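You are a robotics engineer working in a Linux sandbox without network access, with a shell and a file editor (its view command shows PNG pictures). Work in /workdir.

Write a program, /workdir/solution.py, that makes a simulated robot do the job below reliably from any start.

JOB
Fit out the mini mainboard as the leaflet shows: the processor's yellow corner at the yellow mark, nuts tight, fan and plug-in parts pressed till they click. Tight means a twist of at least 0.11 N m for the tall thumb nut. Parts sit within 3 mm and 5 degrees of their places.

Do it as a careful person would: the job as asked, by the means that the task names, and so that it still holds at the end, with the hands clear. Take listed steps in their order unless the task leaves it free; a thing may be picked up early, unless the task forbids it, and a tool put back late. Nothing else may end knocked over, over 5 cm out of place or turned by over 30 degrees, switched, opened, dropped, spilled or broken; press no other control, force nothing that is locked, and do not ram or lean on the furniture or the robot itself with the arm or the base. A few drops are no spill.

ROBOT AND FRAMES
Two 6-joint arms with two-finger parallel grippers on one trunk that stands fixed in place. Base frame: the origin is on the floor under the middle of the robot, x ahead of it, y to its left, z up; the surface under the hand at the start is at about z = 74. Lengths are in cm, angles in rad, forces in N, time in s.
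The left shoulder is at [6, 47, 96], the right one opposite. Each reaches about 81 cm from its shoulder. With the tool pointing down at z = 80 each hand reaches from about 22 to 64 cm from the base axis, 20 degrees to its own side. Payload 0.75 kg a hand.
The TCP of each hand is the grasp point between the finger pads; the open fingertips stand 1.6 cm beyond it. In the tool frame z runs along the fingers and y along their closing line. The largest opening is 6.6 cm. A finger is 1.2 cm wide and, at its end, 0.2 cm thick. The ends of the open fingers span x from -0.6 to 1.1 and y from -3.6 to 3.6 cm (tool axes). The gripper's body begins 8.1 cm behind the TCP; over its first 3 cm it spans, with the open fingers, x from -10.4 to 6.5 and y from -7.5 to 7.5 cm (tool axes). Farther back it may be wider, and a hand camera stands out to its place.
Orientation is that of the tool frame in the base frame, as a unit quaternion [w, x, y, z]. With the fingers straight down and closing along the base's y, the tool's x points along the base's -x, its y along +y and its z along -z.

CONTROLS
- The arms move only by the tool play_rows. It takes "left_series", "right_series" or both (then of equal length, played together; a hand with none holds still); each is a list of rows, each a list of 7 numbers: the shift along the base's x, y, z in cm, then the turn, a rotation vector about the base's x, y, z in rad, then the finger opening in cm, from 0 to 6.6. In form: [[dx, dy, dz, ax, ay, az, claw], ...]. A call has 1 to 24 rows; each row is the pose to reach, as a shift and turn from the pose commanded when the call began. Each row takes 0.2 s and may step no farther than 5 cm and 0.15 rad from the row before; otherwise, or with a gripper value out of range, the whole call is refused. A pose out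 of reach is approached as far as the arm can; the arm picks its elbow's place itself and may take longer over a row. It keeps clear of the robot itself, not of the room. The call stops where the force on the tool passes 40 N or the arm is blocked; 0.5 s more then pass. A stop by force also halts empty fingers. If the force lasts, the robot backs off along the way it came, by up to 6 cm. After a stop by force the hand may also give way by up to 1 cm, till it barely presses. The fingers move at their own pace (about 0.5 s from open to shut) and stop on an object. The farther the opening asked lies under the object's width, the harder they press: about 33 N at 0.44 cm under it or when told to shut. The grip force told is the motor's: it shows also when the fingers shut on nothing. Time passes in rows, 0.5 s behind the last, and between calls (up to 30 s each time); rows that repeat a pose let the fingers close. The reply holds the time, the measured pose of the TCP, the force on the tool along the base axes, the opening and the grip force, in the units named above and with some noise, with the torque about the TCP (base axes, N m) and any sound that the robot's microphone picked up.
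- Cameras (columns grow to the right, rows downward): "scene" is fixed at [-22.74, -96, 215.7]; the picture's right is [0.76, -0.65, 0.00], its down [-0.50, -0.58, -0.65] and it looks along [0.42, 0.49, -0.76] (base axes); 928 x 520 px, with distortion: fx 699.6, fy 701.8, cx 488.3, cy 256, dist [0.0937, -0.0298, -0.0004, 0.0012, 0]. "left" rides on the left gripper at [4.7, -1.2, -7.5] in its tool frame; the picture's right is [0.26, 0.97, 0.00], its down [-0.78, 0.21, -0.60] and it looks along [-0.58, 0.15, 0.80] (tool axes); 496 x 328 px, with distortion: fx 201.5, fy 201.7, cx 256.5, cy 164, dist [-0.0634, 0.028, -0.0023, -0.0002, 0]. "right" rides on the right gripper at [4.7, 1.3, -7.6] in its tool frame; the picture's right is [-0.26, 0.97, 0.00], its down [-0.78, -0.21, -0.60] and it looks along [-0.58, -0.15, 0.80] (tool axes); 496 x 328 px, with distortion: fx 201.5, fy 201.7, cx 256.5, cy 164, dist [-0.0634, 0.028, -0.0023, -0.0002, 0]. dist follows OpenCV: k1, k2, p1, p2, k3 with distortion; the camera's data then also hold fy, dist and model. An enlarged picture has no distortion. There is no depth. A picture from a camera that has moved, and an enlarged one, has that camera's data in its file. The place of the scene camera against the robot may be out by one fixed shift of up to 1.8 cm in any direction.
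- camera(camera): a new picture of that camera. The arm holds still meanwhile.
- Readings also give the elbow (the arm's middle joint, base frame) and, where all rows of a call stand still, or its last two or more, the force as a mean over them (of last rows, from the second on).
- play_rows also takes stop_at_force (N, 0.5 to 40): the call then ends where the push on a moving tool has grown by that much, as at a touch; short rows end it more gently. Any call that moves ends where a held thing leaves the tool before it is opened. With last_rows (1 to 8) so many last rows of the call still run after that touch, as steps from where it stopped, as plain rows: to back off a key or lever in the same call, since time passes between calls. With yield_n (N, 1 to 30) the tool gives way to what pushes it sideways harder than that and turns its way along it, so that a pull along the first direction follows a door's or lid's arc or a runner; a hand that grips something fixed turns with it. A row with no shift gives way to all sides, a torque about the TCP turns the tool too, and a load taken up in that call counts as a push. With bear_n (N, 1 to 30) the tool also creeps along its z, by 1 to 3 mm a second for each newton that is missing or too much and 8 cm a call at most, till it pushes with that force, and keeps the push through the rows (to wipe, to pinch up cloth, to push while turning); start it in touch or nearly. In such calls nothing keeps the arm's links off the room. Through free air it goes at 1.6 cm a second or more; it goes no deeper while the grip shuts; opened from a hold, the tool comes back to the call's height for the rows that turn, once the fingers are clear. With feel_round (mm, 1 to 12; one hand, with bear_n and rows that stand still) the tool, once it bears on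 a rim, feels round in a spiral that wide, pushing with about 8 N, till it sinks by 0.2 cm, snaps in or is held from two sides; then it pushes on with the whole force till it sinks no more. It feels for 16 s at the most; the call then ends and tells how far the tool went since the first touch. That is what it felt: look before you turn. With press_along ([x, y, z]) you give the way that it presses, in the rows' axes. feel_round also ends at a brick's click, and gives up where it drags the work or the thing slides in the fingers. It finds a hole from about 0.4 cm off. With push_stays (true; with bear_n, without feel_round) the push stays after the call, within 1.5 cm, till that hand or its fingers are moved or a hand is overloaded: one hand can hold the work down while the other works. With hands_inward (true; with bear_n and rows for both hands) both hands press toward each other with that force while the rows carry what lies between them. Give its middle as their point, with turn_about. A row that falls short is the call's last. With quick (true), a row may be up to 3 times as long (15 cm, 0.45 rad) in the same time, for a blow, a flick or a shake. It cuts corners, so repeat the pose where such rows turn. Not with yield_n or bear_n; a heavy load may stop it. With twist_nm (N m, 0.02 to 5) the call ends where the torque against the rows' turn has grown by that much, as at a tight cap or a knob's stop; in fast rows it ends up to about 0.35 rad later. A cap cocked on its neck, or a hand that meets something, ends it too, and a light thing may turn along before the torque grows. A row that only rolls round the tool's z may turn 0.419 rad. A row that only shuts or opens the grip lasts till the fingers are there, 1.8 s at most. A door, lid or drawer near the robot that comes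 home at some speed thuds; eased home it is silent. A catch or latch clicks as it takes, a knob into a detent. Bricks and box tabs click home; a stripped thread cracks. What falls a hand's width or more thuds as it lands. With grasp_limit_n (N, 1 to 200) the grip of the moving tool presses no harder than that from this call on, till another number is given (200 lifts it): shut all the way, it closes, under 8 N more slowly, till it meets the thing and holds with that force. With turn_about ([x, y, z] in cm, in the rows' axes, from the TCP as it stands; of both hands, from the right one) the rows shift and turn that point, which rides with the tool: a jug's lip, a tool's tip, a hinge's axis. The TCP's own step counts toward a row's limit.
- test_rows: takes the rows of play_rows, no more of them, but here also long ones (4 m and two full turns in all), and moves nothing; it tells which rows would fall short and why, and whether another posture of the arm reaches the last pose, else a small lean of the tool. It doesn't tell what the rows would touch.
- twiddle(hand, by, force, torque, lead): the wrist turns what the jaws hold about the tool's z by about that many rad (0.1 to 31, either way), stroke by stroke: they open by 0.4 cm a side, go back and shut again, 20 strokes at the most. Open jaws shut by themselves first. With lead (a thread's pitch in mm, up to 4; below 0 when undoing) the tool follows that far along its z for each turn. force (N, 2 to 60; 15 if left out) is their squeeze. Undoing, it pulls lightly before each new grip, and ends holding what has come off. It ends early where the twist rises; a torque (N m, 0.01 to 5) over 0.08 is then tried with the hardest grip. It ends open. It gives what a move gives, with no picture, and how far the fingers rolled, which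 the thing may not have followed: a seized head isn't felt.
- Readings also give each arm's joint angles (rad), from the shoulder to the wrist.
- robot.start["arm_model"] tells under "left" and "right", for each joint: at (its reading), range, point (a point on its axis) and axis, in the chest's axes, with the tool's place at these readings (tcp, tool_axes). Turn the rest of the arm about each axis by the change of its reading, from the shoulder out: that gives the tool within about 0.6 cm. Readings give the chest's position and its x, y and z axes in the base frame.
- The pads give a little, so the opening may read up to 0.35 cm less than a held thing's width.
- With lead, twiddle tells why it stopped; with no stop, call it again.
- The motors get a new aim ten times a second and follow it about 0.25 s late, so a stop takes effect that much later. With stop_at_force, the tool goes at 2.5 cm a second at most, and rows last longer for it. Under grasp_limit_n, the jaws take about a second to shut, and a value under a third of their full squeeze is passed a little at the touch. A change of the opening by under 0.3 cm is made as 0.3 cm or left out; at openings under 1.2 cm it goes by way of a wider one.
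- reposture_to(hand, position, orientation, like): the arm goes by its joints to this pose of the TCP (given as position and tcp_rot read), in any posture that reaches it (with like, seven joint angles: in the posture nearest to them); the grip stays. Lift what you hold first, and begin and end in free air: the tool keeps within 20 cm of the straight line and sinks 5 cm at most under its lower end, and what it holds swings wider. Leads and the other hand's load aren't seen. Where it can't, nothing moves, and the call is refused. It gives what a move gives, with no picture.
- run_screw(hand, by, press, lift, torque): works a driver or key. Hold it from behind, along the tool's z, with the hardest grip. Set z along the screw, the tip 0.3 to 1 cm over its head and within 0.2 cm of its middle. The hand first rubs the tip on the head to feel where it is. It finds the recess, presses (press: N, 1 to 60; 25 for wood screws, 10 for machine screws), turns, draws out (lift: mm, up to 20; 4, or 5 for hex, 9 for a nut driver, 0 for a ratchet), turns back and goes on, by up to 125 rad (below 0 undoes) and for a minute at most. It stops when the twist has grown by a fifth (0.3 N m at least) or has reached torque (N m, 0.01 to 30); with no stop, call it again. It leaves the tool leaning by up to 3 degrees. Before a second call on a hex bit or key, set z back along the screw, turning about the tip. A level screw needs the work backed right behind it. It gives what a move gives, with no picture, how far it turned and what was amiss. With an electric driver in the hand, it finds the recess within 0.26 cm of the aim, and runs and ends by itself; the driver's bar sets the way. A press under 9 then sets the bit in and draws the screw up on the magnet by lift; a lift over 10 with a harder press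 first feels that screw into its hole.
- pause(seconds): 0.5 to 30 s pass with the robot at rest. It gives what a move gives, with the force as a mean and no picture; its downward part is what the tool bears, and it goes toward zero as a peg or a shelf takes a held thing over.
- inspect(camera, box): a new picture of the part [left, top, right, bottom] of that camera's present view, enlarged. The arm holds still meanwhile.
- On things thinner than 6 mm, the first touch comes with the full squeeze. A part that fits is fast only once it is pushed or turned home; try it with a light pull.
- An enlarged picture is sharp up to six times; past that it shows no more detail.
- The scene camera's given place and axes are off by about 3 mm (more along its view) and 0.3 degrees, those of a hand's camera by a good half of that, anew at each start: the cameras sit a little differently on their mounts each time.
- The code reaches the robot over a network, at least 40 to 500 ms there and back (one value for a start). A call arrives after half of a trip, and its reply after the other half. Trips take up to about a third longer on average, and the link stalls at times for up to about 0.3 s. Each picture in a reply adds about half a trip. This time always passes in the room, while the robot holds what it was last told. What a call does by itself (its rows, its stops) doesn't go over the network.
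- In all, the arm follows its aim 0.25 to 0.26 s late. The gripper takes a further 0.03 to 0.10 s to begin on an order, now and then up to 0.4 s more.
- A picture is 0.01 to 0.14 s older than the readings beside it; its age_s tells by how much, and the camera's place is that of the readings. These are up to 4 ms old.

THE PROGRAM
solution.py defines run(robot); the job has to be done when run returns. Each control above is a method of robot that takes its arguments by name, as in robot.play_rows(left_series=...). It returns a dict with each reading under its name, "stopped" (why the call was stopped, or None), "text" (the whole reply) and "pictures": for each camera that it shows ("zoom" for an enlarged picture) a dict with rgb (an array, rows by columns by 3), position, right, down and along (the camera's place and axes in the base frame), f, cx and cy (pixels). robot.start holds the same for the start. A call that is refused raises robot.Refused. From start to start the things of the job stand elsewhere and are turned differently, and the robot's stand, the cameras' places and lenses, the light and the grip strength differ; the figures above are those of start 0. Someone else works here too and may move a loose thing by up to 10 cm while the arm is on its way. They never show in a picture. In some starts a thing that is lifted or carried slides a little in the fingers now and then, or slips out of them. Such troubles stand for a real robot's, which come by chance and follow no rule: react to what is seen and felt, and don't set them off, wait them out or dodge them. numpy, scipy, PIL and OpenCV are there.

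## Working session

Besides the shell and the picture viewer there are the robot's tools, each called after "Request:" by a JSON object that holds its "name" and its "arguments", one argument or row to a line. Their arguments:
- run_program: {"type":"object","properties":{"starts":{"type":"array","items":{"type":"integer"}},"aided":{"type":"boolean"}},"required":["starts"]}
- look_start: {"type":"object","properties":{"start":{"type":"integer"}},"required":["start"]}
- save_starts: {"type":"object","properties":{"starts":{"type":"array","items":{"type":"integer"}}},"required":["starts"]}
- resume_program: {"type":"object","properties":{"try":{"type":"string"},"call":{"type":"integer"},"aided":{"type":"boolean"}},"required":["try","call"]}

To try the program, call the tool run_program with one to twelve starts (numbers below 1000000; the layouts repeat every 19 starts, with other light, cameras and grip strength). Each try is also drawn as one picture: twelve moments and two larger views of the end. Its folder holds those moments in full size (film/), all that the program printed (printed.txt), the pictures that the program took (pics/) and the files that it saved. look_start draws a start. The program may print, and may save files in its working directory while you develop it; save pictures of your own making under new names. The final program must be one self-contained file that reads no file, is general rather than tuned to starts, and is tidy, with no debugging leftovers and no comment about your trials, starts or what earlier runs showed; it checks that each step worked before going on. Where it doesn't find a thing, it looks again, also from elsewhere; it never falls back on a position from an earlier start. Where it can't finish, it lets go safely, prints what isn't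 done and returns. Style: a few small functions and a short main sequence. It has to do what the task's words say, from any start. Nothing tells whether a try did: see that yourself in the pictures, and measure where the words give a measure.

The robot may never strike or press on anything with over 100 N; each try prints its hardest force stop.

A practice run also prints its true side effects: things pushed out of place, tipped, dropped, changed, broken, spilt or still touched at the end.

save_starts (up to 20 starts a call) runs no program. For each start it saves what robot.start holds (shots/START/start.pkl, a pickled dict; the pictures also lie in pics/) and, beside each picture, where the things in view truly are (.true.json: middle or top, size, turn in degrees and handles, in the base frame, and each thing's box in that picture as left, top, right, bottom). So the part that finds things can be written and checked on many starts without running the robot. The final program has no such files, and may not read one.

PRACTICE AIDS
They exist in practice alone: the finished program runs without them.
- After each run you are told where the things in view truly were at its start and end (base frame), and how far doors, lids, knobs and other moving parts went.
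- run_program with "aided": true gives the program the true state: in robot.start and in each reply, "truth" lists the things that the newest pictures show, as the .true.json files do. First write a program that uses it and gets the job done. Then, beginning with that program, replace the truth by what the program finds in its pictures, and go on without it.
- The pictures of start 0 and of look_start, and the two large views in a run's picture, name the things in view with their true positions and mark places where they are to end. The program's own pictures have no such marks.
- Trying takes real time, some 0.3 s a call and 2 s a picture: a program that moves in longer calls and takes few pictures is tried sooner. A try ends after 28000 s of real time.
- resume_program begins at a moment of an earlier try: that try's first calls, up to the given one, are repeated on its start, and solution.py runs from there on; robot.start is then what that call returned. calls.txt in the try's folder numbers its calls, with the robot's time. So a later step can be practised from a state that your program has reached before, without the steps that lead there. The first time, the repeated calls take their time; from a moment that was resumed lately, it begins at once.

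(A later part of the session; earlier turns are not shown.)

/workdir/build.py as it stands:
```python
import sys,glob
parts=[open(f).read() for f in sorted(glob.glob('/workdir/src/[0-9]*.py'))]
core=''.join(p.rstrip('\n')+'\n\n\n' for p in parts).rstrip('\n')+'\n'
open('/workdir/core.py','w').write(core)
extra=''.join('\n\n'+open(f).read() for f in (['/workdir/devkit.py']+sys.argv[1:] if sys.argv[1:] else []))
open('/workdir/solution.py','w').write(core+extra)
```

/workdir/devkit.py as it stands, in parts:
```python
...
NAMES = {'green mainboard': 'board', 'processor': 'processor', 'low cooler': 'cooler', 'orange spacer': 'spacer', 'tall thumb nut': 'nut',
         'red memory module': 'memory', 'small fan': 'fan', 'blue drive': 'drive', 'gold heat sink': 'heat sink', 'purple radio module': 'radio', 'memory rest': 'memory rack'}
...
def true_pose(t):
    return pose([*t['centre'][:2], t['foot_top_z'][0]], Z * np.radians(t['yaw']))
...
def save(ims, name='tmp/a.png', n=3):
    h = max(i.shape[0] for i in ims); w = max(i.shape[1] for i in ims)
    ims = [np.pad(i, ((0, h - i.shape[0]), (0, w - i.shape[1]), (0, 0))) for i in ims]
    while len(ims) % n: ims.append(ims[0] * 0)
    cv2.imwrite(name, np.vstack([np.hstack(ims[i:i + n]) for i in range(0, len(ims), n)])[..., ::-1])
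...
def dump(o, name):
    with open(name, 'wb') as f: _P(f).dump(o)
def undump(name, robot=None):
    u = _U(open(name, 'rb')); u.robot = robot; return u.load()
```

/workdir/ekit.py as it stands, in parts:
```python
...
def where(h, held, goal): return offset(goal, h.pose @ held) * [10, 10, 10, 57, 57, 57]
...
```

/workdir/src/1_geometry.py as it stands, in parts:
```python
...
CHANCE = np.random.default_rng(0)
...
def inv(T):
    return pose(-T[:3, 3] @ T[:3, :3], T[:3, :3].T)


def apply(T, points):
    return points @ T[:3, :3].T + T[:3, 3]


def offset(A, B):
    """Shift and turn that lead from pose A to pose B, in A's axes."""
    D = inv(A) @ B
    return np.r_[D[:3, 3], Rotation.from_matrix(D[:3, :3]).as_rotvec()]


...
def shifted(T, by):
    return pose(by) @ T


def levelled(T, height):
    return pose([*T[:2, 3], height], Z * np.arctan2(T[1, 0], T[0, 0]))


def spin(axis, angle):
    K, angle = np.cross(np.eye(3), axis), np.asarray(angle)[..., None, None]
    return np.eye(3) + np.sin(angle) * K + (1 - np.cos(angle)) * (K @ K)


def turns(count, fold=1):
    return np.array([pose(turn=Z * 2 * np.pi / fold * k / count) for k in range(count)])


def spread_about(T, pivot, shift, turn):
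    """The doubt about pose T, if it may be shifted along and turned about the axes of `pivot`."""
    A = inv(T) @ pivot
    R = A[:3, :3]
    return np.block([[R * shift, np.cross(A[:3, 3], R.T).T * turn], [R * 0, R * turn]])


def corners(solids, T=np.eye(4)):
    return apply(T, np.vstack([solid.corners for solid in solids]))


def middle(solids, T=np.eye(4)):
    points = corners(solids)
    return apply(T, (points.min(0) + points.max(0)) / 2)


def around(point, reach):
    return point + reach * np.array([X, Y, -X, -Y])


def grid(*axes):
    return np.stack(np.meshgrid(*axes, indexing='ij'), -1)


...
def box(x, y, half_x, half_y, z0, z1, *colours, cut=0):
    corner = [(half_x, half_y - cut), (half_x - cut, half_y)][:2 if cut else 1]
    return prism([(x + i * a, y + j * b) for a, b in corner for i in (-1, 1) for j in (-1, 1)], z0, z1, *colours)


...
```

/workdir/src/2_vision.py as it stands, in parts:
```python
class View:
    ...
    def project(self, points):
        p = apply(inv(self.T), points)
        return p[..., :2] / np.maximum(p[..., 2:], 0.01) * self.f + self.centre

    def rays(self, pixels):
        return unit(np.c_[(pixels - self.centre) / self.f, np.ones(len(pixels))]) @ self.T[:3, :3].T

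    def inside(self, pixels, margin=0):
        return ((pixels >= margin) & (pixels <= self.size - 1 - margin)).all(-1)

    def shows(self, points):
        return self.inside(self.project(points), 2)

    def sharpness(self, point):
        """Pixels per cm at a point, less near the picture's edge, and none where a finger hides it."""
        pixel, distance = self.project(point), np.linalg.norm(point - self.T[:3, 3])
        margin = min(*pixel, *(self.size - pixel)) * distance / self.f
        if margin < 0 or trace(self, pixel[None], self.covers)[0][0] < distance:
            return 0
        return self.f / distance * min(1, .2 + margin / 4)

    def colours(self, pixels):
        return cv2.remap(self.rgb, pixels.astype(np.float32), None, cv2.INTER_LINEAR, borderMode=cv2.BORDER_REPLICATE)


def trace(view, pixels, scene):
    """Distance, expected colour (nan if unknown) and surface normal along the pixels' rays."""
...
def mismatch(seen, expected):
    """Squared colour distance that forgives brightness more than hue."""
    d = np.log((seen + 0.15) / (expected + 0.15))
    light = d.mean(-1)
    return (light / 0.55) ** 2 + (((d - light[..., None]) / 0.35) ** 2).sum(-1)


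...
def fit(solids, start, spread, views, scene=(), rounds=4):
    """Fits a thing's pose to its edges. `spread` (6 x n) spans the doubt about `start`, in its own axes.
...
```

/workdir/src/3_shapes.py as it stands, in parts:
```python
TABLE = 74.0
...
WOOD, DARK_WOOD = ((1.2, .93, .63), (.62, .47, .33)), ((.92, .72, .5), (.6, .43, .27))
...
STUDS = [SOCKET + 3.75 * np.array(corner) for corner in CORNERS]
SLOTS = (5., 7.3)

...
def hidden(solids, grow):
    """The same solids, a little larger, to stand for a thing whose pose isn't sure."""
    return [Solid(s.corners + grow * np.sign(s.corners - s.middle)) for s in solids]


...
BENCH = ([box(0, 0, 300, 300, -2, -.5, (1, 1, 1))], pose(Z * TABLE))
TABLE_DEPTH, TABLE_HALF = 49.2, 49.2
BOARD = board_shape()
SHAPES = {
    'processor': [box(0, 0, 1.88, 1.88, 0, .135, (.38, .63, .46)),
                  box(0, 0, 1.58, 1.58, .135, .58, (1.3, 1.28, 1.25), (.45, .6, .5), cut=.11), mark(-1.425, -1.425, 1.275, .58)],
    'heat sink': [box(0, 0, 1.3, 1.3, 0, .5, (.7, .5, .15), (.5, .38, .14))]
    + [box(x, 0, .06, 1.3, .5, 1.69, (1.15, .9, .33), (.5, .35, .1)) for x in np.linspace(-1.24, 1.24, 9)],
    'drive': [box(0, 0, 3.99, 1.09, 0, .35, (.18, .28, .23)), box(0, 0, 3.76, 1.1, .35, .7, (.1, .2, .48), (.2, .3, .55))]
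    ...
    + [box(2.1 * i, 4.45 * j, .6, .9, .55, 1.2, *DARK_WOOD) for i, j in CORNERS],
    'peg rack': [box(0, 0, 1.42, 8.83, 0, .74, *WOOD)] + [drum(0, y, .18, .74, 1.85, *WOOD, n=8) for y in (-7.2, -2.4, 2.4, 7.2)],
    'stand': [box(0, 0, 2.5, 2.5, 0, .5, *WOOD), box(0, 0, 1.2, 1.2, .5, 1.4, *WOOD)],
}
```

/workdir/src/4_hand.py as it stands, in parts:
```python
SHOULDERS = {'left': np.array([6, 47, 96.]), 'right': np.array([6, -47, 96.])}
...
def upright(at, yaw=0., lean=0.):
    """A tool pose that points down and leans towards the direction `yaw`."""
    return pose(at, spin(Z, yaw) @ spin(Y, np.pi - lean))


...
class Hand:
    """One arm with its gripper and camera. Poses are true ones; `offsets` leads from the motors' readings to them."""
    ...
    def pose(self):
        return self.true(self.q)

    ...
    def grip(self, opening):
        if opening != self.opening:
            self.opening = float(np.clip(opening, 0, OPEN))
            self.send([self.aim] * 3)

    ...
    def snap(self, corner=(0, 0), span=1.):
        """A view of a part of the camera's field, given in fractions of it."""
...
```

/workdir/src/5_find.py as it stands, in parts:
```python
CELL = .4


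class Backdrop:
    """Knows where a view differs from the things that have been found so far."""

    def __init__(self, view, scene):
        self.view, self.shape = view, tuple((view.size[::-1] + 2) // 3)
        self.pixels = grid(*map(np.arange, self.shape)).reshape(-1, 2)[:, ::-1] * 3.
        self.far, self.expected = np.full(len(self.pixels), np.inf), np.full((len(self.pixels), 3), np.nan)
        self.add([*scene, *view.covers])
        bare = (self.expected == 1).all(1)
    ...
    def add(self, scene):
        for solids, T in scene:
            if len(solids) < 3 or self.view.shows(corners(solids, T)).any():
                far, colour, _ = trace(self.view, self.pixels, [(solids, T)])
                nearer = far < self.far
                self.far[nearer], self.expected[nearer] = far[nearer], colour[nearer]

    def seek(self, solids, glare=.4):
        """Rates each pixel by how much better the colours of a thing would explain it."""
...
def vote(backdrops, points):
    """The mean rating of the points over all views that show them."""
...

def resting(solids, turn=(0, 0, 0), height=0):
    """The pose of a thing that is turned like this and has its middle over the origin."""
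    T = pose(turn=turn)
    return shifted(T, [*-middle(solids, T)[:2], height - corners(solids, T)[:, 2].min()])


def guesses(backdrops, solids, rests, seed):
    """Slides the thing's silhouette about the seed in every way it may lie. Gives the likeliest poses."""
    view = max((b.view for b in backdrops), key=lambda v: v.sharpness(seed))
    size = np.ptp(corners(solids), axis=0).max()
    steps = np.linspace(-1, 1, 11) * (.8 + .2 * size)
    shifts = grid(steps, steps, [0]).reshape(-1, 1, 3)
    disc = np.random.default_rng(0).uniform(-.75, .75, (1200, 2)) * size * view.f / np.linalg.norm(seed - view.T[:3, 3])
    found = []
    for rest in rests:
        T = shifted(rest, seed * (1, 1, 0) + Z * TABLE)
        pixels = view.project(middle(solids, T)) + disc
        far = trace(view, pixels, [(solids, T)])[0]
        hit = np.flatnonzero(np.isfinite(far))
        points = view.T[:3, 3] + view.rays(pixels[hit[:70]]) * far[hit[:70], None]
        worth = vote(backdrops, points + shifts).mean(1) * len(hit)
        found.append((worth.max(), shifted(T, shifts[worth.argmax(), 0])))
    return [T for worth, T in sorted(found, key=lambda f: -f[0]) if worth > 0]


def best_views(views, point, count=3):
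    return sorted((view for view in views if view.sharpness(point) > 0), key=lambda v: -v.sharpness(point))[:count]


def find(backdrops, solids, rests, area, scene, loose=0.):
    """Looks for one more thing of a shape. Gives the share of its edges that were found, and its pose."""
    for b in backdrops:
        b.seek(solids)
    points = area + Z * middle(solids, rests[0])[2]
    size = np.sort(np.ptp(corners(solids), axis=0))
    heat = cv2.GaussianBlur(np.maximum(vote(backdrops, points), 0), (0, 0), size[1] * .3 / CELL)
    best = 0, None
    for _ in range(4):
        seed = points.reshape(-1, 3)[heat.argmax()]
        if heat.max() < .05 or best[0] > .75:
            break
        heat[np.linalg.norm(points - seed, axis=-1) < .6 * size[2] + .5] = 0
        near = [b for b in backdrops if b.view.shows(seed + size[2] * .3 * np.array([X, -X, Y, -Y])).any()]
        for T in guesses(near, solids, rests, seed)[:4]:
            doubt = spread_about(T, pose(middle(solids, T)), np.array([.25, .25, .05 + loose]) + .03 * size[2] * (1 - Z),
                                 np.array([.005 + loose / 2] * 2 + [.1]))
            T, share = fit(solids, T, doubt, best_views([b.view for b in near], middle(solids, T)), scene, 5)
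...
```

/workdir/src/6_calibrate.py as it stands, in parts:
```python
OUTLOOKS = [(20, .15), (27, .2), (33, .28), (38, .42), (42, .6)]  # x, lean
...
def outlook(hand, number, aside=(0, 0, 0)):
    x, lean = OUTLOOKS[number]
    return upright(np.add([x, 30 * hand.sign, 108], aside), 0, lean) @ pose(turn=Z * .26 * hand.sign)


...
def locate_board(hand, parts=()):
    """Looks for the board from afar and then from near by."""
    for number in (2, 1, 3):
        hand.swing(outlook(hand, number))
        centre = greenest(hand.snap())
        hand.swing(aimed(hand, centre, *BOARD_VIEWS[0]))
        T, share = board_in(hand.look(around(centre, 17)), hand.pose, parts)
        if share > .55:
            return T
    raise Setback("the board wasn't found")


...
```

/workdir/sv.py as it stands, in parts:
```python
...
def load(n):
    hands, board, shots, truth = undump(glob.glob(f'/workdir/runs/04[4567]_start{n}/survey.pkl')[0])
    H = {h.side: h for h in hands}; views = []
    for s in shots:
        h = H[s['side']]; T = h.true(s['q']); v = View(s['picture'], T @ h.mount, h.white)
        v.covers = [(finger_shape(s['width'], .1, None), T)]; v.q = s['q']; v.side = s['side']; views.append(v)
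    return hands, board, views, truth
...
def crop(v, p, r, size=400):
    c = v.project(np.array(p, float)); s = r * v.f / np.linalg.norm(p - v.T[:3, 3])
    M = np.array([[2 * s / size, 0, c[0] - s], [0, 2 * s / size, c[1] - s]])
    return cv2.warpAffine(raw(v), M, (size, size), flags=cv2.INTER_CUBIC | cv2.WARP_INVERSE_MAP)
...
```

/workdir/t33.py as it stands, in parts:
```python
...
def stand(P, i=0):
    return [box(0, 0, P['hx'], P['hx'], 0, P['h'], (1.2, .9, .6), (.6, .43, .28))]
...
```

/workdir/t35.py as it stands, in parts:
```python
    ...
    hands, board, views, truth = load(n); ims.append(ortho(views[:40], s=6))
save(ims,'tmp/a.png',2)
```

```bash
cd /workdir && sed -i 's/for number in (2, 1, 3):/for number in (1, 2, 0):/' src/6_calibrate.py && python3 - <<'EOF'
s=open('src/5_find.py').read()
i=s.index('def resting(')
s=s[:i]+'''def resting(solids, turn=(0, 0, 0), height=0):
    """The pose of a thing that is turned like this and has its middle over the origin."""
    T = pose(turn=turn)
    return shifted(T, [*-middle(solids, T)[:2], height - corners(solids, T)[:, 2].min()])


def rests(kind):
    """The ways in which a thing may lie, in every turn about the vertical."""
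    solids, found = SHAPES[kind], []
    for turn, height, count, fold in LIES[kind]:
        found += list(turns(count, fold) @ resting(solids, turn, height))
    return found


def guesses(backdrops, kind, seed):
    """Slides a thing's silhouette about the seed in every way it may lie. Gives the likeliest poses."""
    solids, view = SHAPES[kind], max((b.view for b in backdrops), key=lambda v: v.sharpness(seed))
    size = np.ptp(corners(solids), axis=0).max()
    steps = np.linspace(-1, 1, 11) * (.8 + .2 * size)
    shifts = grid(steps, steps, [0]).reshape(-1, 1, 3)
    disc = CHANCE.uniform(-.75, .75, (1200, 2)) * size * view.f / np.linalg.norm(seed - view.T[:3, 3])
    found = []
    for rest in rests(kind):
        T = shifted(rest, seed * (1, 1, 0) + Z * TABLE)
        pixels = view.project(middle(solids, T)) + disc
        far = trace(view, pixels, [(solids, T)])[0]
        hit = np.flatnonzero(np.isfinite(far))
        points = view.T[:3, 3] + view.rays(pixels[hit[:70]]) * far[hit[:70], None]
        worth = vote(backdrops, points + shifts).mean(1) * len(hit)
        found.append((worth.max(), shifted(T, shifts[worth.argmax(), 0])))
    return [T for worth, T in sorted(found, key=lambda f: -f[0]) if worth > 0]


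def best_views(views, point):
    """The views from the one place that shows a point best."""
    best = max(views, key=lambda view: view.sharpness(point))
    return [view for view in views if np.linalg.norm(view.T[:3, 3] - best.T[:3, 3]) < 1]


def find(backdrops, kind, area, scene, hints=()):
    """Looks for one more thing of a kind, first at the hinted poses. Gives its pose and the share of its edges found."""
    solids, views = SHAPES[kind], [b.view for b in backdrops]
    size, loose = np.sort(np.ptp(corners(solids), axis=0)), .4 * (kind == 'nut')

    def refined(T):
        doubt = spread_about(T, pose(middle(solids, T)), np.array([.25, .25, .05 + loose]) + .03 * size[2] * (1 - Z),
                             np.array([.005 + loose / 2] * 2 + [.1]))
        return fit(solids, T, doubt, best_views(views, middle(solids, T)), scene, 5)

    for b in backdrops:
        b.seek(solids)
    points = area + Z * middle(solids, rests(kind)[0])[2]
    heat = cv2.GaussianBlur(np.maximum(vote(backdrops, points), 0), (0, 0), size[1] * .3 / CELL)
    tries = [(None, 0)] + [refined(T) for T in hints if vote(backdrops, middle(solids, T)[None]) > 0]
    for _ in range(4):
        seed = points.reshape(-1, 3)[heat.argmax()]
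        if heat.max() < .05 or max(share for _, share in tries) > .75:
            break
        heat[np.linalg.norm(points - seed, axis=-1) < .6 * size[2] + .5] = 0
        near = [b for b in backdrops if b.view.shows(around(seed, size[2] * .3)).any()]
        tries += map(refined, guesses(near, kind, seed)[:4])
    return max(tries, key=lambda t: t[1])


def find_table(views):
    """The pose of the middle of the bench's front edge: the one that has grey within its edges and none outside."""
    origin, step = np.array([10, -80]), .25
    area = grid(np.arange(origin[0], 90, step), np.arange(origin[1], 80, step), [TABLE])[:, :, 0]
    total, count = 0, 1e-6
    for view in views:
        pixels = view.project(area)
        shown = view.inside(pixels, 2) & (pixels[..., 1] < .4 * view.size[1])
        total, count = total + shown * np.exp(-2 * mismatch(view.colours(pixels), np.ones(3))), count + shown
    grey = np.where(count > .5, total / count, .5)
    edge = np.array([(0, y, 1, 0) for y in np.linspace(-47, 47, 30)]
                    + [(x, side * TABLE_HALF, 0, -side) for x in np.linspace(2, 20, 10) for side in (-1, 1)])
    places, tries = grid(np.arange(15, 45, step), np.arange(-22, 22, step)).reshape(-1, 1, 2), []
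    for yaw in np.linspace(-.05, .05, 11):
        worth = 0
        for inward in (-2, -.5, .5, 2):
            probes = places + (edge[:, :2] + inward * edge[:, 2:]) @ spin(Z, yaw)[:2, :2].T
            worth += np.sign(inward) * grey[tuple(np.rint((probes - origin) / step).astype(int).T)].mean(0)
        tries.append((pose((*places[worth.argmax(), 0], TABLE), Z * yaw), worth.max()))
    return max(tries, key=lambda t: t[1])[0]
'''
s=s.replace("CELL = .4\n","""CELL = .4
UP, SIDE = np.zeros(3), Y * np.pi / 2
LIES = {  # turn, height over the bench, count and fold of the turns about the vertical; easily found kinds come first
    'memory': [(UP, .6, 18, 2)], 'memory rack': [(UP, 0, 16, 2)], 'peg rack': [(UP, 0, 24, 2)], 'drive': [(UP, 0, 16, 2)],
    'radio': [(UP, 0, 12, 2)], 'fan': [(UP, 0, 6, 4)], 'cooler': [(UP, 0, 16, 2)], 'processor': [(UP, 1.4, 24, 1)],
    'stand': [(UP, 0, 6, 4)], 'heat sink': [(UP, 0, 12, 2)], 'spacer': [(UP, 0, 1, 1), (SIDE, 0, 6, 2)],
    'nut': [(SIDE, 0, 20, 1), (UP, 0, 1, 1)]}
""")
open('src/5_find.py','w').write(s)
EOF
cat > src/7_world.py <<'EOF'
TILES = [((0, 0), 1), ((0, 0), .4), ((.3, 0), .4), ((.6, 0), .4)]


class Thing:
    """A part or a rack. `T` is its pose on the bench, or in the tool while it is held, or on the board once it is there."""

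    def __init__(self, kind, T):
        self.kind, self.solids, self.T = kind, SHAPES[kind], T


class World:
    """What is known about the bench."""

    def __init__(self, robot):
        self.hands = [Hand(robot, side) for side in SHOULDERS]
        self.board = self.table = None
        self.fixed, self.loose, self.mounted, self.due = [], [], [], []
        self.board_lost, self.thing_lost = False, True

    def other(self, hand):
        return self.hands[hand is self.hands[0]]

    def parts(self, board, but=None):
        return [(thing.solids, board @ thing.T) for thing in self.mounted if thing is not but]

    def scene(self, but=None):
        return [*self.fixed, (BOARD, self.board), *self.parts(self.board, but),
                *((thing.solids, thing.T) for thing in self.loose if thing is not but)]


def register(world, hand, views, start=None):
    """The board's pose as these views from one place show it, and the share of its edges found."""
    board = levelled(world.board, TABLE) if start is None else start
    doubt = spread_about(board, hand.pose, *((.4, .015) if start is None else (.1, .006)))
    return fit(BOARD, board, doubt, views, [(BENCH[0], board), *world.parts(board)], 5 if start is None else 3)


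def overlook(world, hand, aside):
    """Views of one hand's half of the bench. Those that show the board are set right by it."""
    views = []
    hand.grip(1.2)
    for number in range(len(OUTLOOKS)):
        travel(world, hand, outlook(hand, number, aside))
        new = [hand.snap(*tile) for tile in TILES]
        board, share = register(world, hand, new)
        for view in new if share > .6 else ():
            right = levelled(world.board, TABLE) @ inv(board)
            view.T, view.covers = right @ view.T, [(solids, right @ T) for solids, T in view.covers]
        views += new
    travel(world, hand, hand.home)
    return views


def furnish(world, views):
    """Finds the bench's edges and the leaflet on its stand."""
    world.table = find_table(views[::len(TILES)])
    leaflet = world.table @ pose(X * 30.2)
    for doubt, some in (((1.5, 2.5, 0, 0, 0, .03), views[::len(TILES)]), ((.5, .5, 0, 0, 0, .01), views)):
        leaflet, _ = fit(SHAPES['leaflet'], leaflet, np.array(doubt), some, [BENCH], 5)
    world.fixed = [([box(TABLE_DEPTH / 2, 0, TABLE_DEPTH / 2 - 1.2, TABLE_HALF - 1.2, -2, -.3, (1, 1, 1))], world.table),
                   ([box(TABLE_DEPTH + 3, 0, 3, 90, 0, 80)], world.table), (hidden(SHAPES['leaflet'], .4), leaflet)]


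def take_stock(world, views):
    """Finds the racks and all parts that aren't on the board yet."""
    before, world.loose = world.loose, []
    backdrops = [Backdrop(view, world.scene()) for view in views]
    area = apply(world.table, grid(np.arange(0, TABLE_DEPTH, CELL), np.arange(-TABLE_HALF, TABLE_HALF, CELL), [0])[:, :, 0])
    kinds = [step.kind for step in world.due if step not in world.mounted] + ['memory rack', 'peg rack', 'stand']
    for kind in sorted(kinds, key=list(LIES).index):
        hints = [thing.T for thing in before if thing.kind == kind]
        hints += [rack.T @ pose((0, y, .74)) for rack in world.loose for y in PEGS if (rack.kind, kind) == ('peg rack', 'nut')]
        T, share = find(backdrops, kind, area, world.scene(), hints)
        if share > .35:
            world.loose.append(Thing(kind, T))
            for backdrop in backdrops:
                backdrop.add([(SHAPES[kind], T)])


def survey(world):
    aside = CHANCE.uniform(-2, 2, 3) * bool(world.fixed)
    views = [view for hand in world.hands for view in overlook(world, hand, aside)]
    if not world.fixed:
        furnish(world, views)
    take_stock(world, views)
    world.thing_lost = False
EOF
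sed -i "s/for y in (-7.2, -2.4, 2.4, 7.2)\]/for y in PEGS]/; s/^SLOTS = (5., 7.3)/SLOTS, PEGS = (5., 7.3), (-7.2, -2.4, 2.4, 7.2)/" src/3_shapes.py
python3 build.py; cat > t37.py <<'EOF'
exec(open('sv.py').read())
import sys, time
KINDS=['processor','heat sink','drive','radio']+['spacer']*4+['cooler']+['nut']*4+['fan']+['memory']*2
def travel(*a): pass
_find=find; LOG=[]
def find(b,kind,*a):
    T,sh=_find(b,kind,*a); LOG.append((kind,T,sh)); return T,sh
for n in map(int, sys.argv[1:]):
    hands, board, views, truth = load(n); t0=time.time(); LOG.clear()
    w=World.__new__(World); w.hands=hands; w.board=board; w.fixed=[]; w.loose=[]; w.mounted=[]; w.due=[Thing(k,None) for k in KINDS]
    per=(len(views)-16)//2; reg=[]
    for k,h in enumerate(hands):
        h.home=upright([27, 38 * h.sign, 102], 0, .2); h.held=None
        for j in range(per//4):
            new=views[k*per+4*j:][:4]; h.q=new[0].q; B,sh=register(w,h,new); reg.append(f'{sh*100:.0f}')
            if sh>.6:
                right=board@inv(B)
                for v in new: v.T=right@v.T; v.covers=[(s,right@T) for s,T in v.covers]
    views=views[:2*per]; furnish(w,views); take_stock(w,views); out=[]
    for kind,P,sh in LOG:
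        S=SHAPES[kind]
        if P is None: out.append(f'{kind} NONE'); continue
        tr = [t for t in truth if NAMES.get(t['name']) == kind]; e = ''
        if tr:
            t = min(tr, key=lambda t: np.linalg.norm(t['centre'] - middle(S, P))); d = np.linalg.norm(t['centre'] - middle(S, P))
            fold = {'fan': 90, 'processor': 360}.get(kind, 180); a = 0 if kind in ('spacer', 'nut') else (np.degrees(offset(true_pose(t), P)[5]) + fold / 2) % fold - fold / 2
            e = f' !!{d:.1f}/{a:.0f}' if d > 1 or abs(a) > 5 else ''
            if kind=='spacer' and P[2,2]<.9: e+=' LYING'
        out.append(f'{kind[:3]} {sh * 100:.0f}{e}')
    print(n, round(time.time() - t0), ' '.join(reg), w.table[:2,3], offset(w.table,w.fixed[2][1])[:2], '\n   ', ', '.join(out), flush=True)
    dump(w, f'tmp/world{n}.pkl')
EOF
(python3 t37.py 38 39 40 42 44 46 > tmp/o1 2>&1 & python3 t37.py 47 48 49 50 52 55 > tmp/o2 2>&1; wait; cat tmp/o1 tmp/o2)
```

```text
38 47 89 88 84 85 80 100 89 87 80 79 [29.5  -3.25] [31.   -3.43] 
    mem 81, mem 84, mem 65, peg 95, dri 91, rad 100, fan 74, coo 78, pro 84, sta 98, hea 70, spa 86, spa 79, spa 100 LYING, spa 60 LYING, nut 91, nut 61 !!1.3/0, nut 62, nut 87
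39 38 97 89 88 88 0 82 88 93 94 0 [25.25  6.5 ] [30.88 -2.47] 
    mem 88, mem 74, mem 84, peg 97, dri 92, rad 98, fan 94, coo 83, pro 87, sta 91, hea 49, spa 98, spa 84 LYING, spa 87 LYING, spa 86, nut 94, nut 81, nut 96, nut 20 !!37.4/0
40 33 0 85 88 88 87 0 92 90 88 88 [35.  7.] [30.84  0.56] 
    mem 78, mem 100, mem 90, peg 87, dri 90, rad 100, fan 87, coo 84, pro 96, sta 100, hea 76, spa 86, spa 89, spa 88, spa 94 LYING, nut 100, nut 94, nut 94, nut 84
42 39 89 87 88 87 0 88 83 84 87 0 [24.75  1.5 ] [30.45  1.96] 
    mem 100, mem 97, mem 74, peg 95, dri 72, rad 99, fan 92, coo 76, pro 97, sta 100, hea 85, spa 99, spa 100 LYING, spa 92 LYING, spa 90, nut 85, nut 90, nut 87, nut 68
44 34 87 89 87 84 0 89 88 87 87 0 [25.    6.75] [30.26  0.29] 
    mem 78, mem 100, mem 89, peg 100, dri 96, rad 98, fan 80, coo 81, pro 11 !!38.8/96, stand NONE, hea 53, spa 93 LYING, spa 86, spa 96 LYING, spa 89 !!4.9/0 LYING, nut 95, nut 92, nut 93, nut 96
46 44 93 91 86 87 0 96 88 84 78 80 [29.5  1.5] [30.4   0.41] 
    mem 95, mem 71, mem 74, peg 95, dri 53, rad 91, fan 87, coo 77, pro 93, sta 99, hea 13 !!0.5/89, spa 86, spa 92, spa 80, spa 90 LYING, nut 89, nut 90, nut 71, nut 82
47 37 96 86 85 86 0 94 90 85 79 79 [30.    1.75] [31.05 -0.02] 
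    mem 74, mem 76, mem 76, peg 78, dri 88, rad 100, fan 81, coo 81, pro 95, sta 100, hea 84, spa 100, spa 80, spa 94 LYING, spa 90, nut 97, nut 92, nut 80, nut 59
48 41 90 88 86 0 0 91 88 89 0 0 [ 20.75 -13.  ] [29.63  1.86] 
    mem 81, mem 64, mem 75, peg 94, dri 93, rad 100, fan 78, coo 82, pro 93, sta 92, hea 75, spa 95, spa 80, spa 87, spa 90, nut 95, nut 91, nut 93 !!1.6/0, nut 60
49 39 92 93 90 87 0 92 90 89 87 0 [24.75 -3.  ] [30.14  1.91] 
    mem 100, mem 72, mem 99, peg 72, dri 90, rad 100, fan 84, coo 83, pro 88, sta 99, hea 68, spa 80 LYING, spa 98, spa 85, spa 80, nut 100, nut 92, nut 92, nut 43 !!1.5/0
50 42 90 89 87 89 0 94 90 87 90 0 [ 30.25 -13.5 ] [29.93  3.79] 
    mem 97, mem 95, mem 81, peg 82, dri 93, rad 97, fan 92, coo 60, pro 3 !!33.0/52, sta 65, hea 80, spa 87 LYING, spa 84, spa 84, spa 82 LYING, nut 100, nut 93, nut 83, nut 72 !!46.1/0
52 42 88 88 86 86 0 93 90 86 86 0 [25.   -3.25] [30.6   3.58] 
    mem 99, mem 97, mem 90, peg 89, dri 59, rad 100, fan 78, coo 74, pro 69, sta 100, hea 88, spa 92 LYING, spa 90 LYING, spa 97, spa 86 LYING, nut 100, nut 87, nut 88, nut 90
55 35 89 89 91 91 0 94 85 83 82 0 [25.    7.25] [30.5  -0.49] 
    mem 87, mem 100, mem 65, peg 84, dri 89, rad 92, fan 92, coo 86, pro 93, sta 100, hea 95, spa 95, spa 89, spa 88, spa 100, nut 97, nut 95, nut 80 !!2.0/0, nut 92 !!1.0/0
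```

```bash
cd /workdir && cat > t38.py <<'EOF'
exec(open('sv.py').read())
import sys
ims=[]
for a in sys.argv[1:]:
    n,kind=a.split(':'); n=int(n); kind=kind.replace('_',' ')
    hands, board, views, truth = load(n); w=undump(f'tmp/world{n}.pkl'); views=views[:-16]
    for t in [t for t in truth if NAMES.get(t['name'])==kind]:
        p=np.array(t['centre']); near=[x for x in w.loose if x.kind==kind and np.linalg.norm(middle(x.solids,x.T)-p)<1]
        if near and kind in('nut','spacer'): continue
        vs=sorted(views,key=lambda v:-v.sharpness(p))[:3]; print(a,p,[ (views.index(v),round(v.sharpness(p),1)) for v in vs])
        ims+=[crop(v,p,5,250) for v in vs]
save(ims,'tmp/a.png',6)
EOF
python3 t38.py 39:nut 44:processor 46:heat_sink 50:processor 50:nut 44:spacer 49:nut 55:nut 48:nut 38:nut
```

```text
39:nut [ 50.  -16.5  75.8] [(35, np.float64(11.0)), (30, np.float64(10.4)), (31, np.float64(10.4))]
44:processor [30.6 26.1 75.7] [(6, np.float64(12.0)), (2, np.float64(11.3)), (4, np.float64(4.8))]
46:heat_sink [ 36.2 -20.8  74.8] [(31, np.float64(11.7)), (30, np.float64(11.7)), (27, np.float64(11.1))]
50:processor [42.3  4.2 75.7] [(9, np.float64(10.0)), (5, np.float64(9.5)), (31, np.float64(9.1))]
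50:nut [ 54.9 -27.8  75.8] [(34, np.float64(11.0)), (30, np.float64(10.3)), (9, np.float64(6.5))]
44:spacer [31.9 33.  74.6] [(6, np.float64(11.6)), (2, np.float64(10.9)), (4, np.float64(4.6))]
49:nut [ 50.3 -23.2  75.8] [(34, np.float64(11.3)), (30, np.float64(10.6)), (5, np.float64(6.7))]
55:nut [51.2 -8.6 75.7] [(35, np.float64(10.0)), (31, np.float64(9.5)), (13, np.float64(8.4))]
55:nut [ 51.1 -13.7  75.7] [(34, np.float64(10.5)), (35, np.float64(10.5)), (30, np.float64(9.9))]
48:nut [ 47.2 -38.4  75.8] [(34, np.float64(11.6)), (30, np.float64(10.9)), (26, np.float64(8.9))]
38:nut [ 58.9 -12.7  75. ] [(39, np.float64(10.1)), (35, np.float64(9.5)), (34, np.float64(9.5))]
```

View /workdir/tmp/a.png

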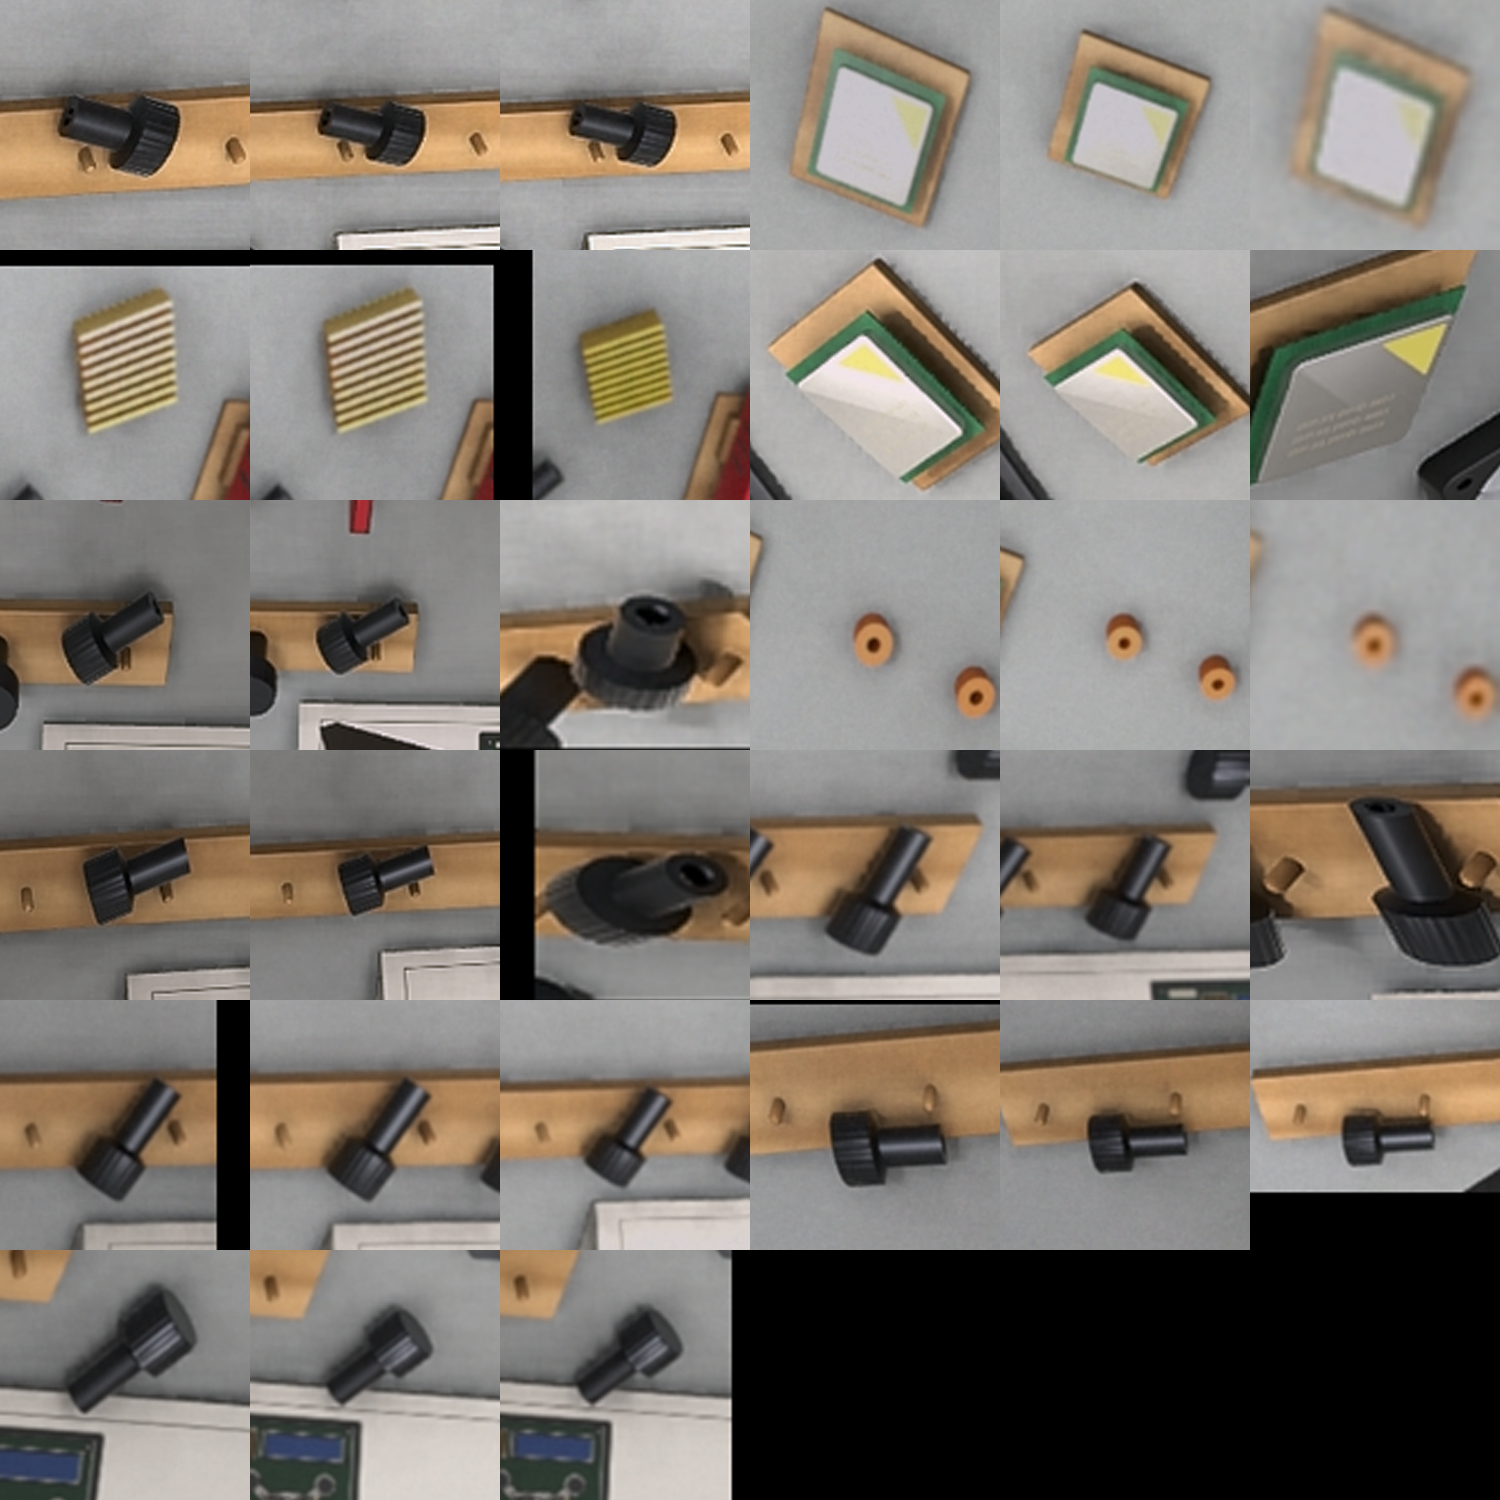

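```bash
cd /workdir && python3 - <<'EOF'
s=open('src/5_find.py').read()
i=s.index('UP, SIDE'); j=s.index('class Backdrop')
s=s[:i]+'''UP, SIDE = np.zeros(3), Y * np.pi / 2
LIES = {  # turn, height, count and fold of the turns about the vertical; easy kinds and usual ways to lie come first
    'memory': [(UP, .6, 18, 2), (SIDE, 0, 36, 1)], 'memory rack': [(UP, 0, 16, 2)], 'peg rack': [(UP, 0, 24, 2)],
    'drive': [(UP, 0, 16, 2)], 'radio': [(UP, 0, 12, 2)], 'fan': [(UP, 0, 6, 4)], 'cooler': [(UP, 0, 16, 2)],
    'stand': [(UP, 0, 6, 4)], 'processor': [(UP, 0, 6, 4)], 'heat sink': [(UP, 0, 12, 2)],
    'spacer': [(UP, 0, 1, 1), (SIDE, 0, 6, 2)], 'nut': [(SIDE, 0, 20, 1), (UP, 0, 1, 1), (2 * SIDE, 0, 1, 1)]}
PERCHES = {('stand', 'processor'): pose(Z * 1.4) @ turns(4), ('peg rack', 'nut'): [pose((0, y, .74)) for y in PEGS]}


'''+s[j:]
i=s.index('def rests('); j=s.index('def find_table')
s=s[:i]+'''def guesses(backdrops, solids, rests, seed):
    """Slides a thing's silhouette about the seed in each of the given poses. Gives the likeliest ones."""
    view = max((b.view for b in backdrops), key=lambda v: v.sharpness(seed))
    size = np.ptp(corners(solids), axis=0).max()
    steps = np.linspace(-1, 1, 11) * (.8 + .2 * size)
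    shifts = grid(steps, steps, [0]).reshape(-1, 1, 3)
    disc = CHANCE.uniform(-.75, .75, (1200, 2)) * size * view.f / np.linalg.norm(seed - view.T[:3, 3])
    found = []
    for rest in rests:
        T = shifted(rest, seed * (1, 1, 0) + Z * TABLE)
        pixels = view.project(middle(solids, T)) + disc
        far = trace(view, pixels, [(solids, T)])[0]
        hit = np.flatnonzero(np.isfinite(far))
        if len(hit):
            points = view.T[:3, 3] + view.rays(pixels[hit[:70]]) * far[hit[:70], None]
            worth = vote(backdrops, points + shifts).mean(1) * len(hit)
            found.append((worth.max(), shifted(T, shifts[worth.argmax(), 0])))
    return [T for worth, T in sorted(found, key=lambda f: -f[0]) if worth > 0][:3]


def doubt_of(kind, T, shift, height):
    """How far a thing that rests at about this pose may be off it. Nuts lie at a slant."""
    solids, slant = SHAPES[kind], .2 if kind == 'nut' else .01
    return spread_about(T, pose(middle(solids, T)), (shift, shift, height + slant), (slant, slant, .1))


def refined(views, kind, T, scene):
    """Fits a thing in the views from the place that shows it best, and if that fails, from the next best."""
    centre, tries = middle(SHAPES[kind], T), [(T, 0)]
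    views = sorted((view for view in views if view.sharpness(centre)), key=lambda view: -view.sharpness(centre))
    while views and len(tries) < 3 and tries[-1][1] < .7:
        together = [view for view in views if np.linalg.norm(view.T[:3, 3] - views[0].T[:3, 3]) < 1]
        tries.append(fit(SHAPES[kind], T, doubt_of(kind, T, .4, .1), together, scene, 5))
        views = [view for view in views if view not in together]
    return max(tries, key=lambda t: t[1])


def find(backdrops, kind, area, scene, hints=()):
    """Looks for one more thing of a kind, first at the hinted poses. Gives its pose and how sure that is."""
    solids, views, relief = SHAPES[kind], [b.view for b in backdrops], Relief(scene)
    size = np.sort(np.ptp(corners(solids), axis=0))
    for b in backdrops:
        b.seek(solids)
    points = area + Z * middle(solids, resting(solids, *LIES[kind][0][:2]))[2]
    heat = cv2.GaussianBlur(np.maximum(vote(backdrops, points), 0), (0, 0), size[1] * .3 / CELL)
    tries = [(None, 0)] + [refined(views, kind, T, scene) for T in hints if vote(backdrops, middle(solids, T)[None]) > -.1]
    for _ in range(4):
        seed = points.reshape(-1, 3)[heat.argmax()]
        if heat.max() < .05 or max(share for _, share in tries) > .75:
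            break
        heat[np.linalg.norm(points - seed, axis=-1) < .6 * size[2] + .5] = 0
        near = [b for b in backdrops if b.view.shows(around(seed, size[2] * .3)).any()]
        support = np.median(relief.at(around(seed, 1), 1)) - TABLE
        for number, (turn, height, count, fold) in enumerate(LIES[kind]):
            for floor in {height, max(height, support * (.3 < support < 7))}:
                for T in guesses(near, solids, turns(count, fold) @ resting(solids, turn, floor), seed):
                    T, share = refined(views, kind, T, scene)
                    tries.append((T, share - .25 * (number > 0)))
    return max(tries, key=lambda t: t[1])


'''+s[j:]
s=s.replace('class Backdrop','''class Relief:
    """The heights of a scene on a fine grid: as they are, and widened by each of the margins."""
    ORIGIN, STEP, MARGINS = np.array([-10, -90]), .2, np.array([0, .2, .6, 1.2])

    def __init__(self, scene, floor=TABLE):
        self.heights = np.full((4, 550, 900), floor, np.float32)
        for solids, T in scene:
            for solid in solids:
                self.paint(solid, T)
        for k, cells in enumerate(np.rint(self.MARGINS / self.STEP).astype(int)):
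            disc = cv2.getStructuringElement(cv2.MORPH_ELLIPSE, (2 * cells + 1,) * 2)
            self.heights[k] = cv2.dilate(self.heights[0], disc) + max(0, self.MARGINS[k] - .2)

    def cells(self, points):
        cell = np.rint((points[..., :2] - self.ORIGIN) / self.STEP).astype(int)
        return np.moveaxis(np.clip(cell, 0, np.array(self.heights.shape[1:]) - 1), -1, 0)

    def paint(self, solid, T):
        rows, columns = (np.arange(c.min(), c.max() + 1) for c in self.cells(apply(T, solid.corners)))
        normals = solid.planes[:, :3] @ T[:3, :3].T
        beyond = (grid(rows, columns) * self.STEP + self.ORIGIN) @ normals[:, :2].T + solid.planes[:, 3] - normals @ T[:3, 3]
        up = normals[:, 2] > -1e-6
        z = (.05 - beyond) / np.where(up, np.maximum(normals[:, 2], 1e-6), normals[:, 2])
        top, patch = z[..., up].min(-1), (0, *np.ix_(rows, columns))
        self.heights[patch] = np.maximum(self.heights[patch], (top - .05) * (top > z[..., ~up].max(-1)))

    def at(self, points, margin=0):
        return self.heights[(margin, *self.cells(points))]

    def depth(self, poses, points, margins):
        """For each pose, how far the deepest of the points lies within things, or within its margin about them."""
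        depths = [[]]
        for first in range(0, len(poses), 500):
            placed = points @ poses[first:first + 500, :3, :3].transpose(0, 2, 1) + poses[first:first + 500, None, :3, 3]
            depths.append((self.at(placed, margins) - placed[..., 2]).max(1))
        return np.concatenate(depths)


class Backdrop''')
open('src/5_find.py','w').write(s)
s=open('src/3_shapes.py').read()
s=s.replace("box(0, 0, 1.2, 1.2, .5, 1.4, *WOOD)]","box(0, 0, 1.88, 1.88, 1.1, 1.39)]")
open('src/3_shapes.py','w').write(s)
s=open('src/7_world.py').read()
s=s.replace("""[rack.T @ pose((0, y, .74)) for rack in world.loose for y in PEGS if (rack.kind, kind) == ('peg rack', 'nut')]""","""[rack.T @ perch for rack in world.loose for perch in PERCHES.get((rack.kind, kind), ())]""")
open('src/7_world.py','w').write(s)
EOF
python3 build.py; (python3 t37.py 38 39 40 42 44 46 > tmp/o1 2>&1 & python3 t37.py 47 48 49 50 52 55 > tmp/o2 2>&1; wait; cat tmp/o1 tmp/o2 | cut -c1-260)
```

```text
38 56 89 88 84 85 80 100 89 87 80 79 [29.5  -3.25] [31.   -3.43] 
    mem 81, mem 87 !!2.3/0, mem 65, peg 97, dri 92, rad 100, fan 74, coo 80, sta 96, pro 86, hea 69, spa 86, spa 79, spa 86, spa 79, nut 81, nut 90, nut 79 !!1.0/0, nut 84
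39 57 97 89 88 88 0 82 88 93 94 0 [25.25  6.5 ] [30.88 -2.47] 
    mem 91, mem 74, mem 84, peg 97, dri 92, rad 98, fan 100, coo 81, sta 92, pro 94, hea 70, spa 98, spa 83, spa 89, spa 86, nut 94, nut 96, nut 85, nut 28 !!37.3/0
40 38 0 85 88 88 87 0 92 90 88 88 [35.  7.] [30.84  0.56] 
    mem 79, mem 100, mem 89, peg 87, dri 89, rad 100, fan 87, coo 83, sta 100, pro 89, hea 56 !!0.1/-90, spa 86, spa 89, spa 79, spa 88, nut 100, nut 100, nut 100, nut 100
42 48 89 87 88 87 0 88 83 84 87 0 [24.75  1.5 ] [30.45  1.96] 
    mem 97, mem 99, mem 71, peg 95, dri 75, rad 97, fan 93, coo 77 !!0.3/90, sta 100, pro 97, hea 86, spa 99, spa 78, spa 88, spa 88, nut 85, nut 88, nut 90, nut 86
44 48 87 89 87 84 0 89 88 87 87 0 [25.    6.75] [30.26  0.29] 
    mem 77, mem 100, mem 88, peg 100, dri 95, rad 98, fan 82, coo 81, stand NONE, pro 49 !!31.0/110, hea 95, spa 86, spa 86, spa 84, spa 78, nut 94, nut 92, nut 93, nut 97
46 43 93 91 86 87 0 96 88 84 78 80 [29.5  1.5] [30.4   0.41] 
    mem 95, mem 78, mem 79, peg 95, dri 92 !!0.8/10, rad 91, fan 87, coo 77, sta 100, pro 94, hea 82, spa 86, spa 92, spa 80, spa 81, nut 83, nut 90, nut 89, nut 31 !!43.1/0
47 43 96 86 85 86 0 94 90 85 79 79 [30.    1.75] [31.05 -0.02] 
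    mem 74, mem 76, mem 78, peg 78, dri 88, rad 100, fan 81, coo 82, sta 100, pro 95, hea 84, spa 100, spa 80, spa 81, spa 90, nut 97, nut 97, nut 97, nut 96
48 50 90 88 86 0 0 91 88 89 0 0 [ 20.75 -13.  ] [29.63  1.86] 
    mem 81, mem 68, mem 86, peg 96, dri 93, rad 100, fan 84, coo 82, sta 93, pro 93, hea 76, spa 80, spa 95, spa 87, spa 90, nut 98 !!1.1/0, nut 87, nut 90 !!1.4/0, nut 73 !!1.7/0
49 43 92 93 90 87 0 92 90 89 87 0 [24.75 -3.  ] [30.14  1.91] 
    mem 100, mem 72, mem 99, peg 77, dri 89, rad 100, fan 80, coo 83, sta 100, pro 89, hea 72, spa 98, spa 98, spa 85, spa 80, nut 100, nut 100, nut 100, nut 100
50 51 90 89 87 89 0 94 90 87 90 0 [ 30.25 -13.5 ] [29.93  3.79] 
    mem 97, mem 95, mem 72, peg 81, dri 93, rad 96, fan 93, coo 71, sta 100, pro 92, hea 78, spa 90, spa 84, spa 83, spa 78, nut 100, nut 93, nut 85, nut 14 !!43.1/0
52 52 88 88 86 86 0 93 90 86 86 0 [25.   -3.25] [30.6   3.58] 
    mem 87, mem 97, mem 84, peg 85, dri 97, rad 100, fan 78, coo 74, stand NONE, pro 51 !!1.6/92, hea 87, spa 87, spa 95, spa 77, spa 79, nut 100, nut 89, nut 89, nut 91
55 36 89 89 91 91 0 94 85 83 82 0 [25.    7.25] [30.5  -0.49] 
    mem 89, mem 100, mem 83, peg 84, dri 90, rad 92, fan 93, coo 86, sta 100, pro 96, hea 95, spa 89, spa 95, spa 88, spa 100, nut 97, nut 96, nut 97, nut 95
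```

```bash
cd /workdir && cat > t39.py <<'EOF'
exec(open('sv.py').read())
import sys
ims=[]
for a in sys.argv[1:]:
    n,kind,x,y=a.split(':'); n=int(n); kind=kind.replace('_',' '); p=np.array([float(x),float(y),75.])
    hands, board, views, truth = load(n); w=undump(f'tmp/world{n}.pkl'); views=views[:-16]
    for k,h in enumerate(hands):
        for j in range(5):
            new=views[k*20+4*j:][:4]; h.q=new[0].q; B,sh=register(w,h,new)
            if sh>.6:
                right=board@inv(B)
                for v in new: v.T=right@v.T; v.covers=[(s,right@T) for s,T in v.covers]
    order=list(LIES); w.loose=[t for t in w.loose if order.index(t.kind)<order.index(kind)]
    vs=sorted([v for v in views if v.sharpness(p)],key=lambda v:-v.sharpness(p)); print(a,[(views.index(v),round(v.sharpness(p))) for v in vs])
    B=[Backdrop(v,w.scene()) for v in vs]
    for b in B: b.seek(SHAPES[kind])
    for b in B[:6]:
        g=np.nan_to_num(b.gain,nan=-.6).reshape(b.shape); im=cv2.resize(np.clip((g+.6)/1.35,0,1).astype('f4'),None,fx=3,fy=3,interpolation=0)
        c=crop(b.view,p,5,200); keep=b.view.rgb; b.view.rgb=np.dstack([im]*3)*1.7; ims.append(np.vstack([c,crop(b.view,p,5,200)])); b.view.rgb=keep
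    while len(ims)%7!=6: ims.append(ims[0]*0)
    area=grid(np.arange(5,-5,-CELL)+p[0],np.arange(5,-5,-CELL)+p[1],[74+middle(SHAPES[kind],resting(SHAPES[kind],*LIES[kind][0][:2]))[2]])[:,:,0]
    size=np.sort(np.ptp(corners(SHAPES[kind]),axis=0)); v=vote(B,area); heat=cv2.GaussianBlur(np.maximum(v,0),(0,0),size[1]*.3/CELL); print(v.max(),heat.max())
    ims.append(np.dstack([cv2.resize(np.clip((v+.6)/1.35*255,0,255).astype('uint8'),(200,200),interpolation=0)]*3))
save(ims,'tmp/a.png',7)
EOF
python3 t39.py 39:nut:50:-16.5 44:stand:30.6:26.1 50:nut:54.9:-27.8
```

```text
39:nut:50:-16.5 [(35, 11), (30, 10), (31, 10), (34, 10), (26, 8), (27, 8), (13, 8), (9, 7), (32, 4), (28, 4), (24, 4), (12, 3), (8, 3)]
0.6929513689380065 0.3813574553357985
44:stand:30.6:26.1 [(6, 12), (2, 11), (4, 5), (0, 4)]
0.5439981360016727 0.09874527934248153
50:nut:54.9:-27.8 [(34, 11), (30, 10), (9, 6), (32, 4), (28, 4), (20, 3), (8, 3)]
0.6161533444398023 0.4887708255017641
```

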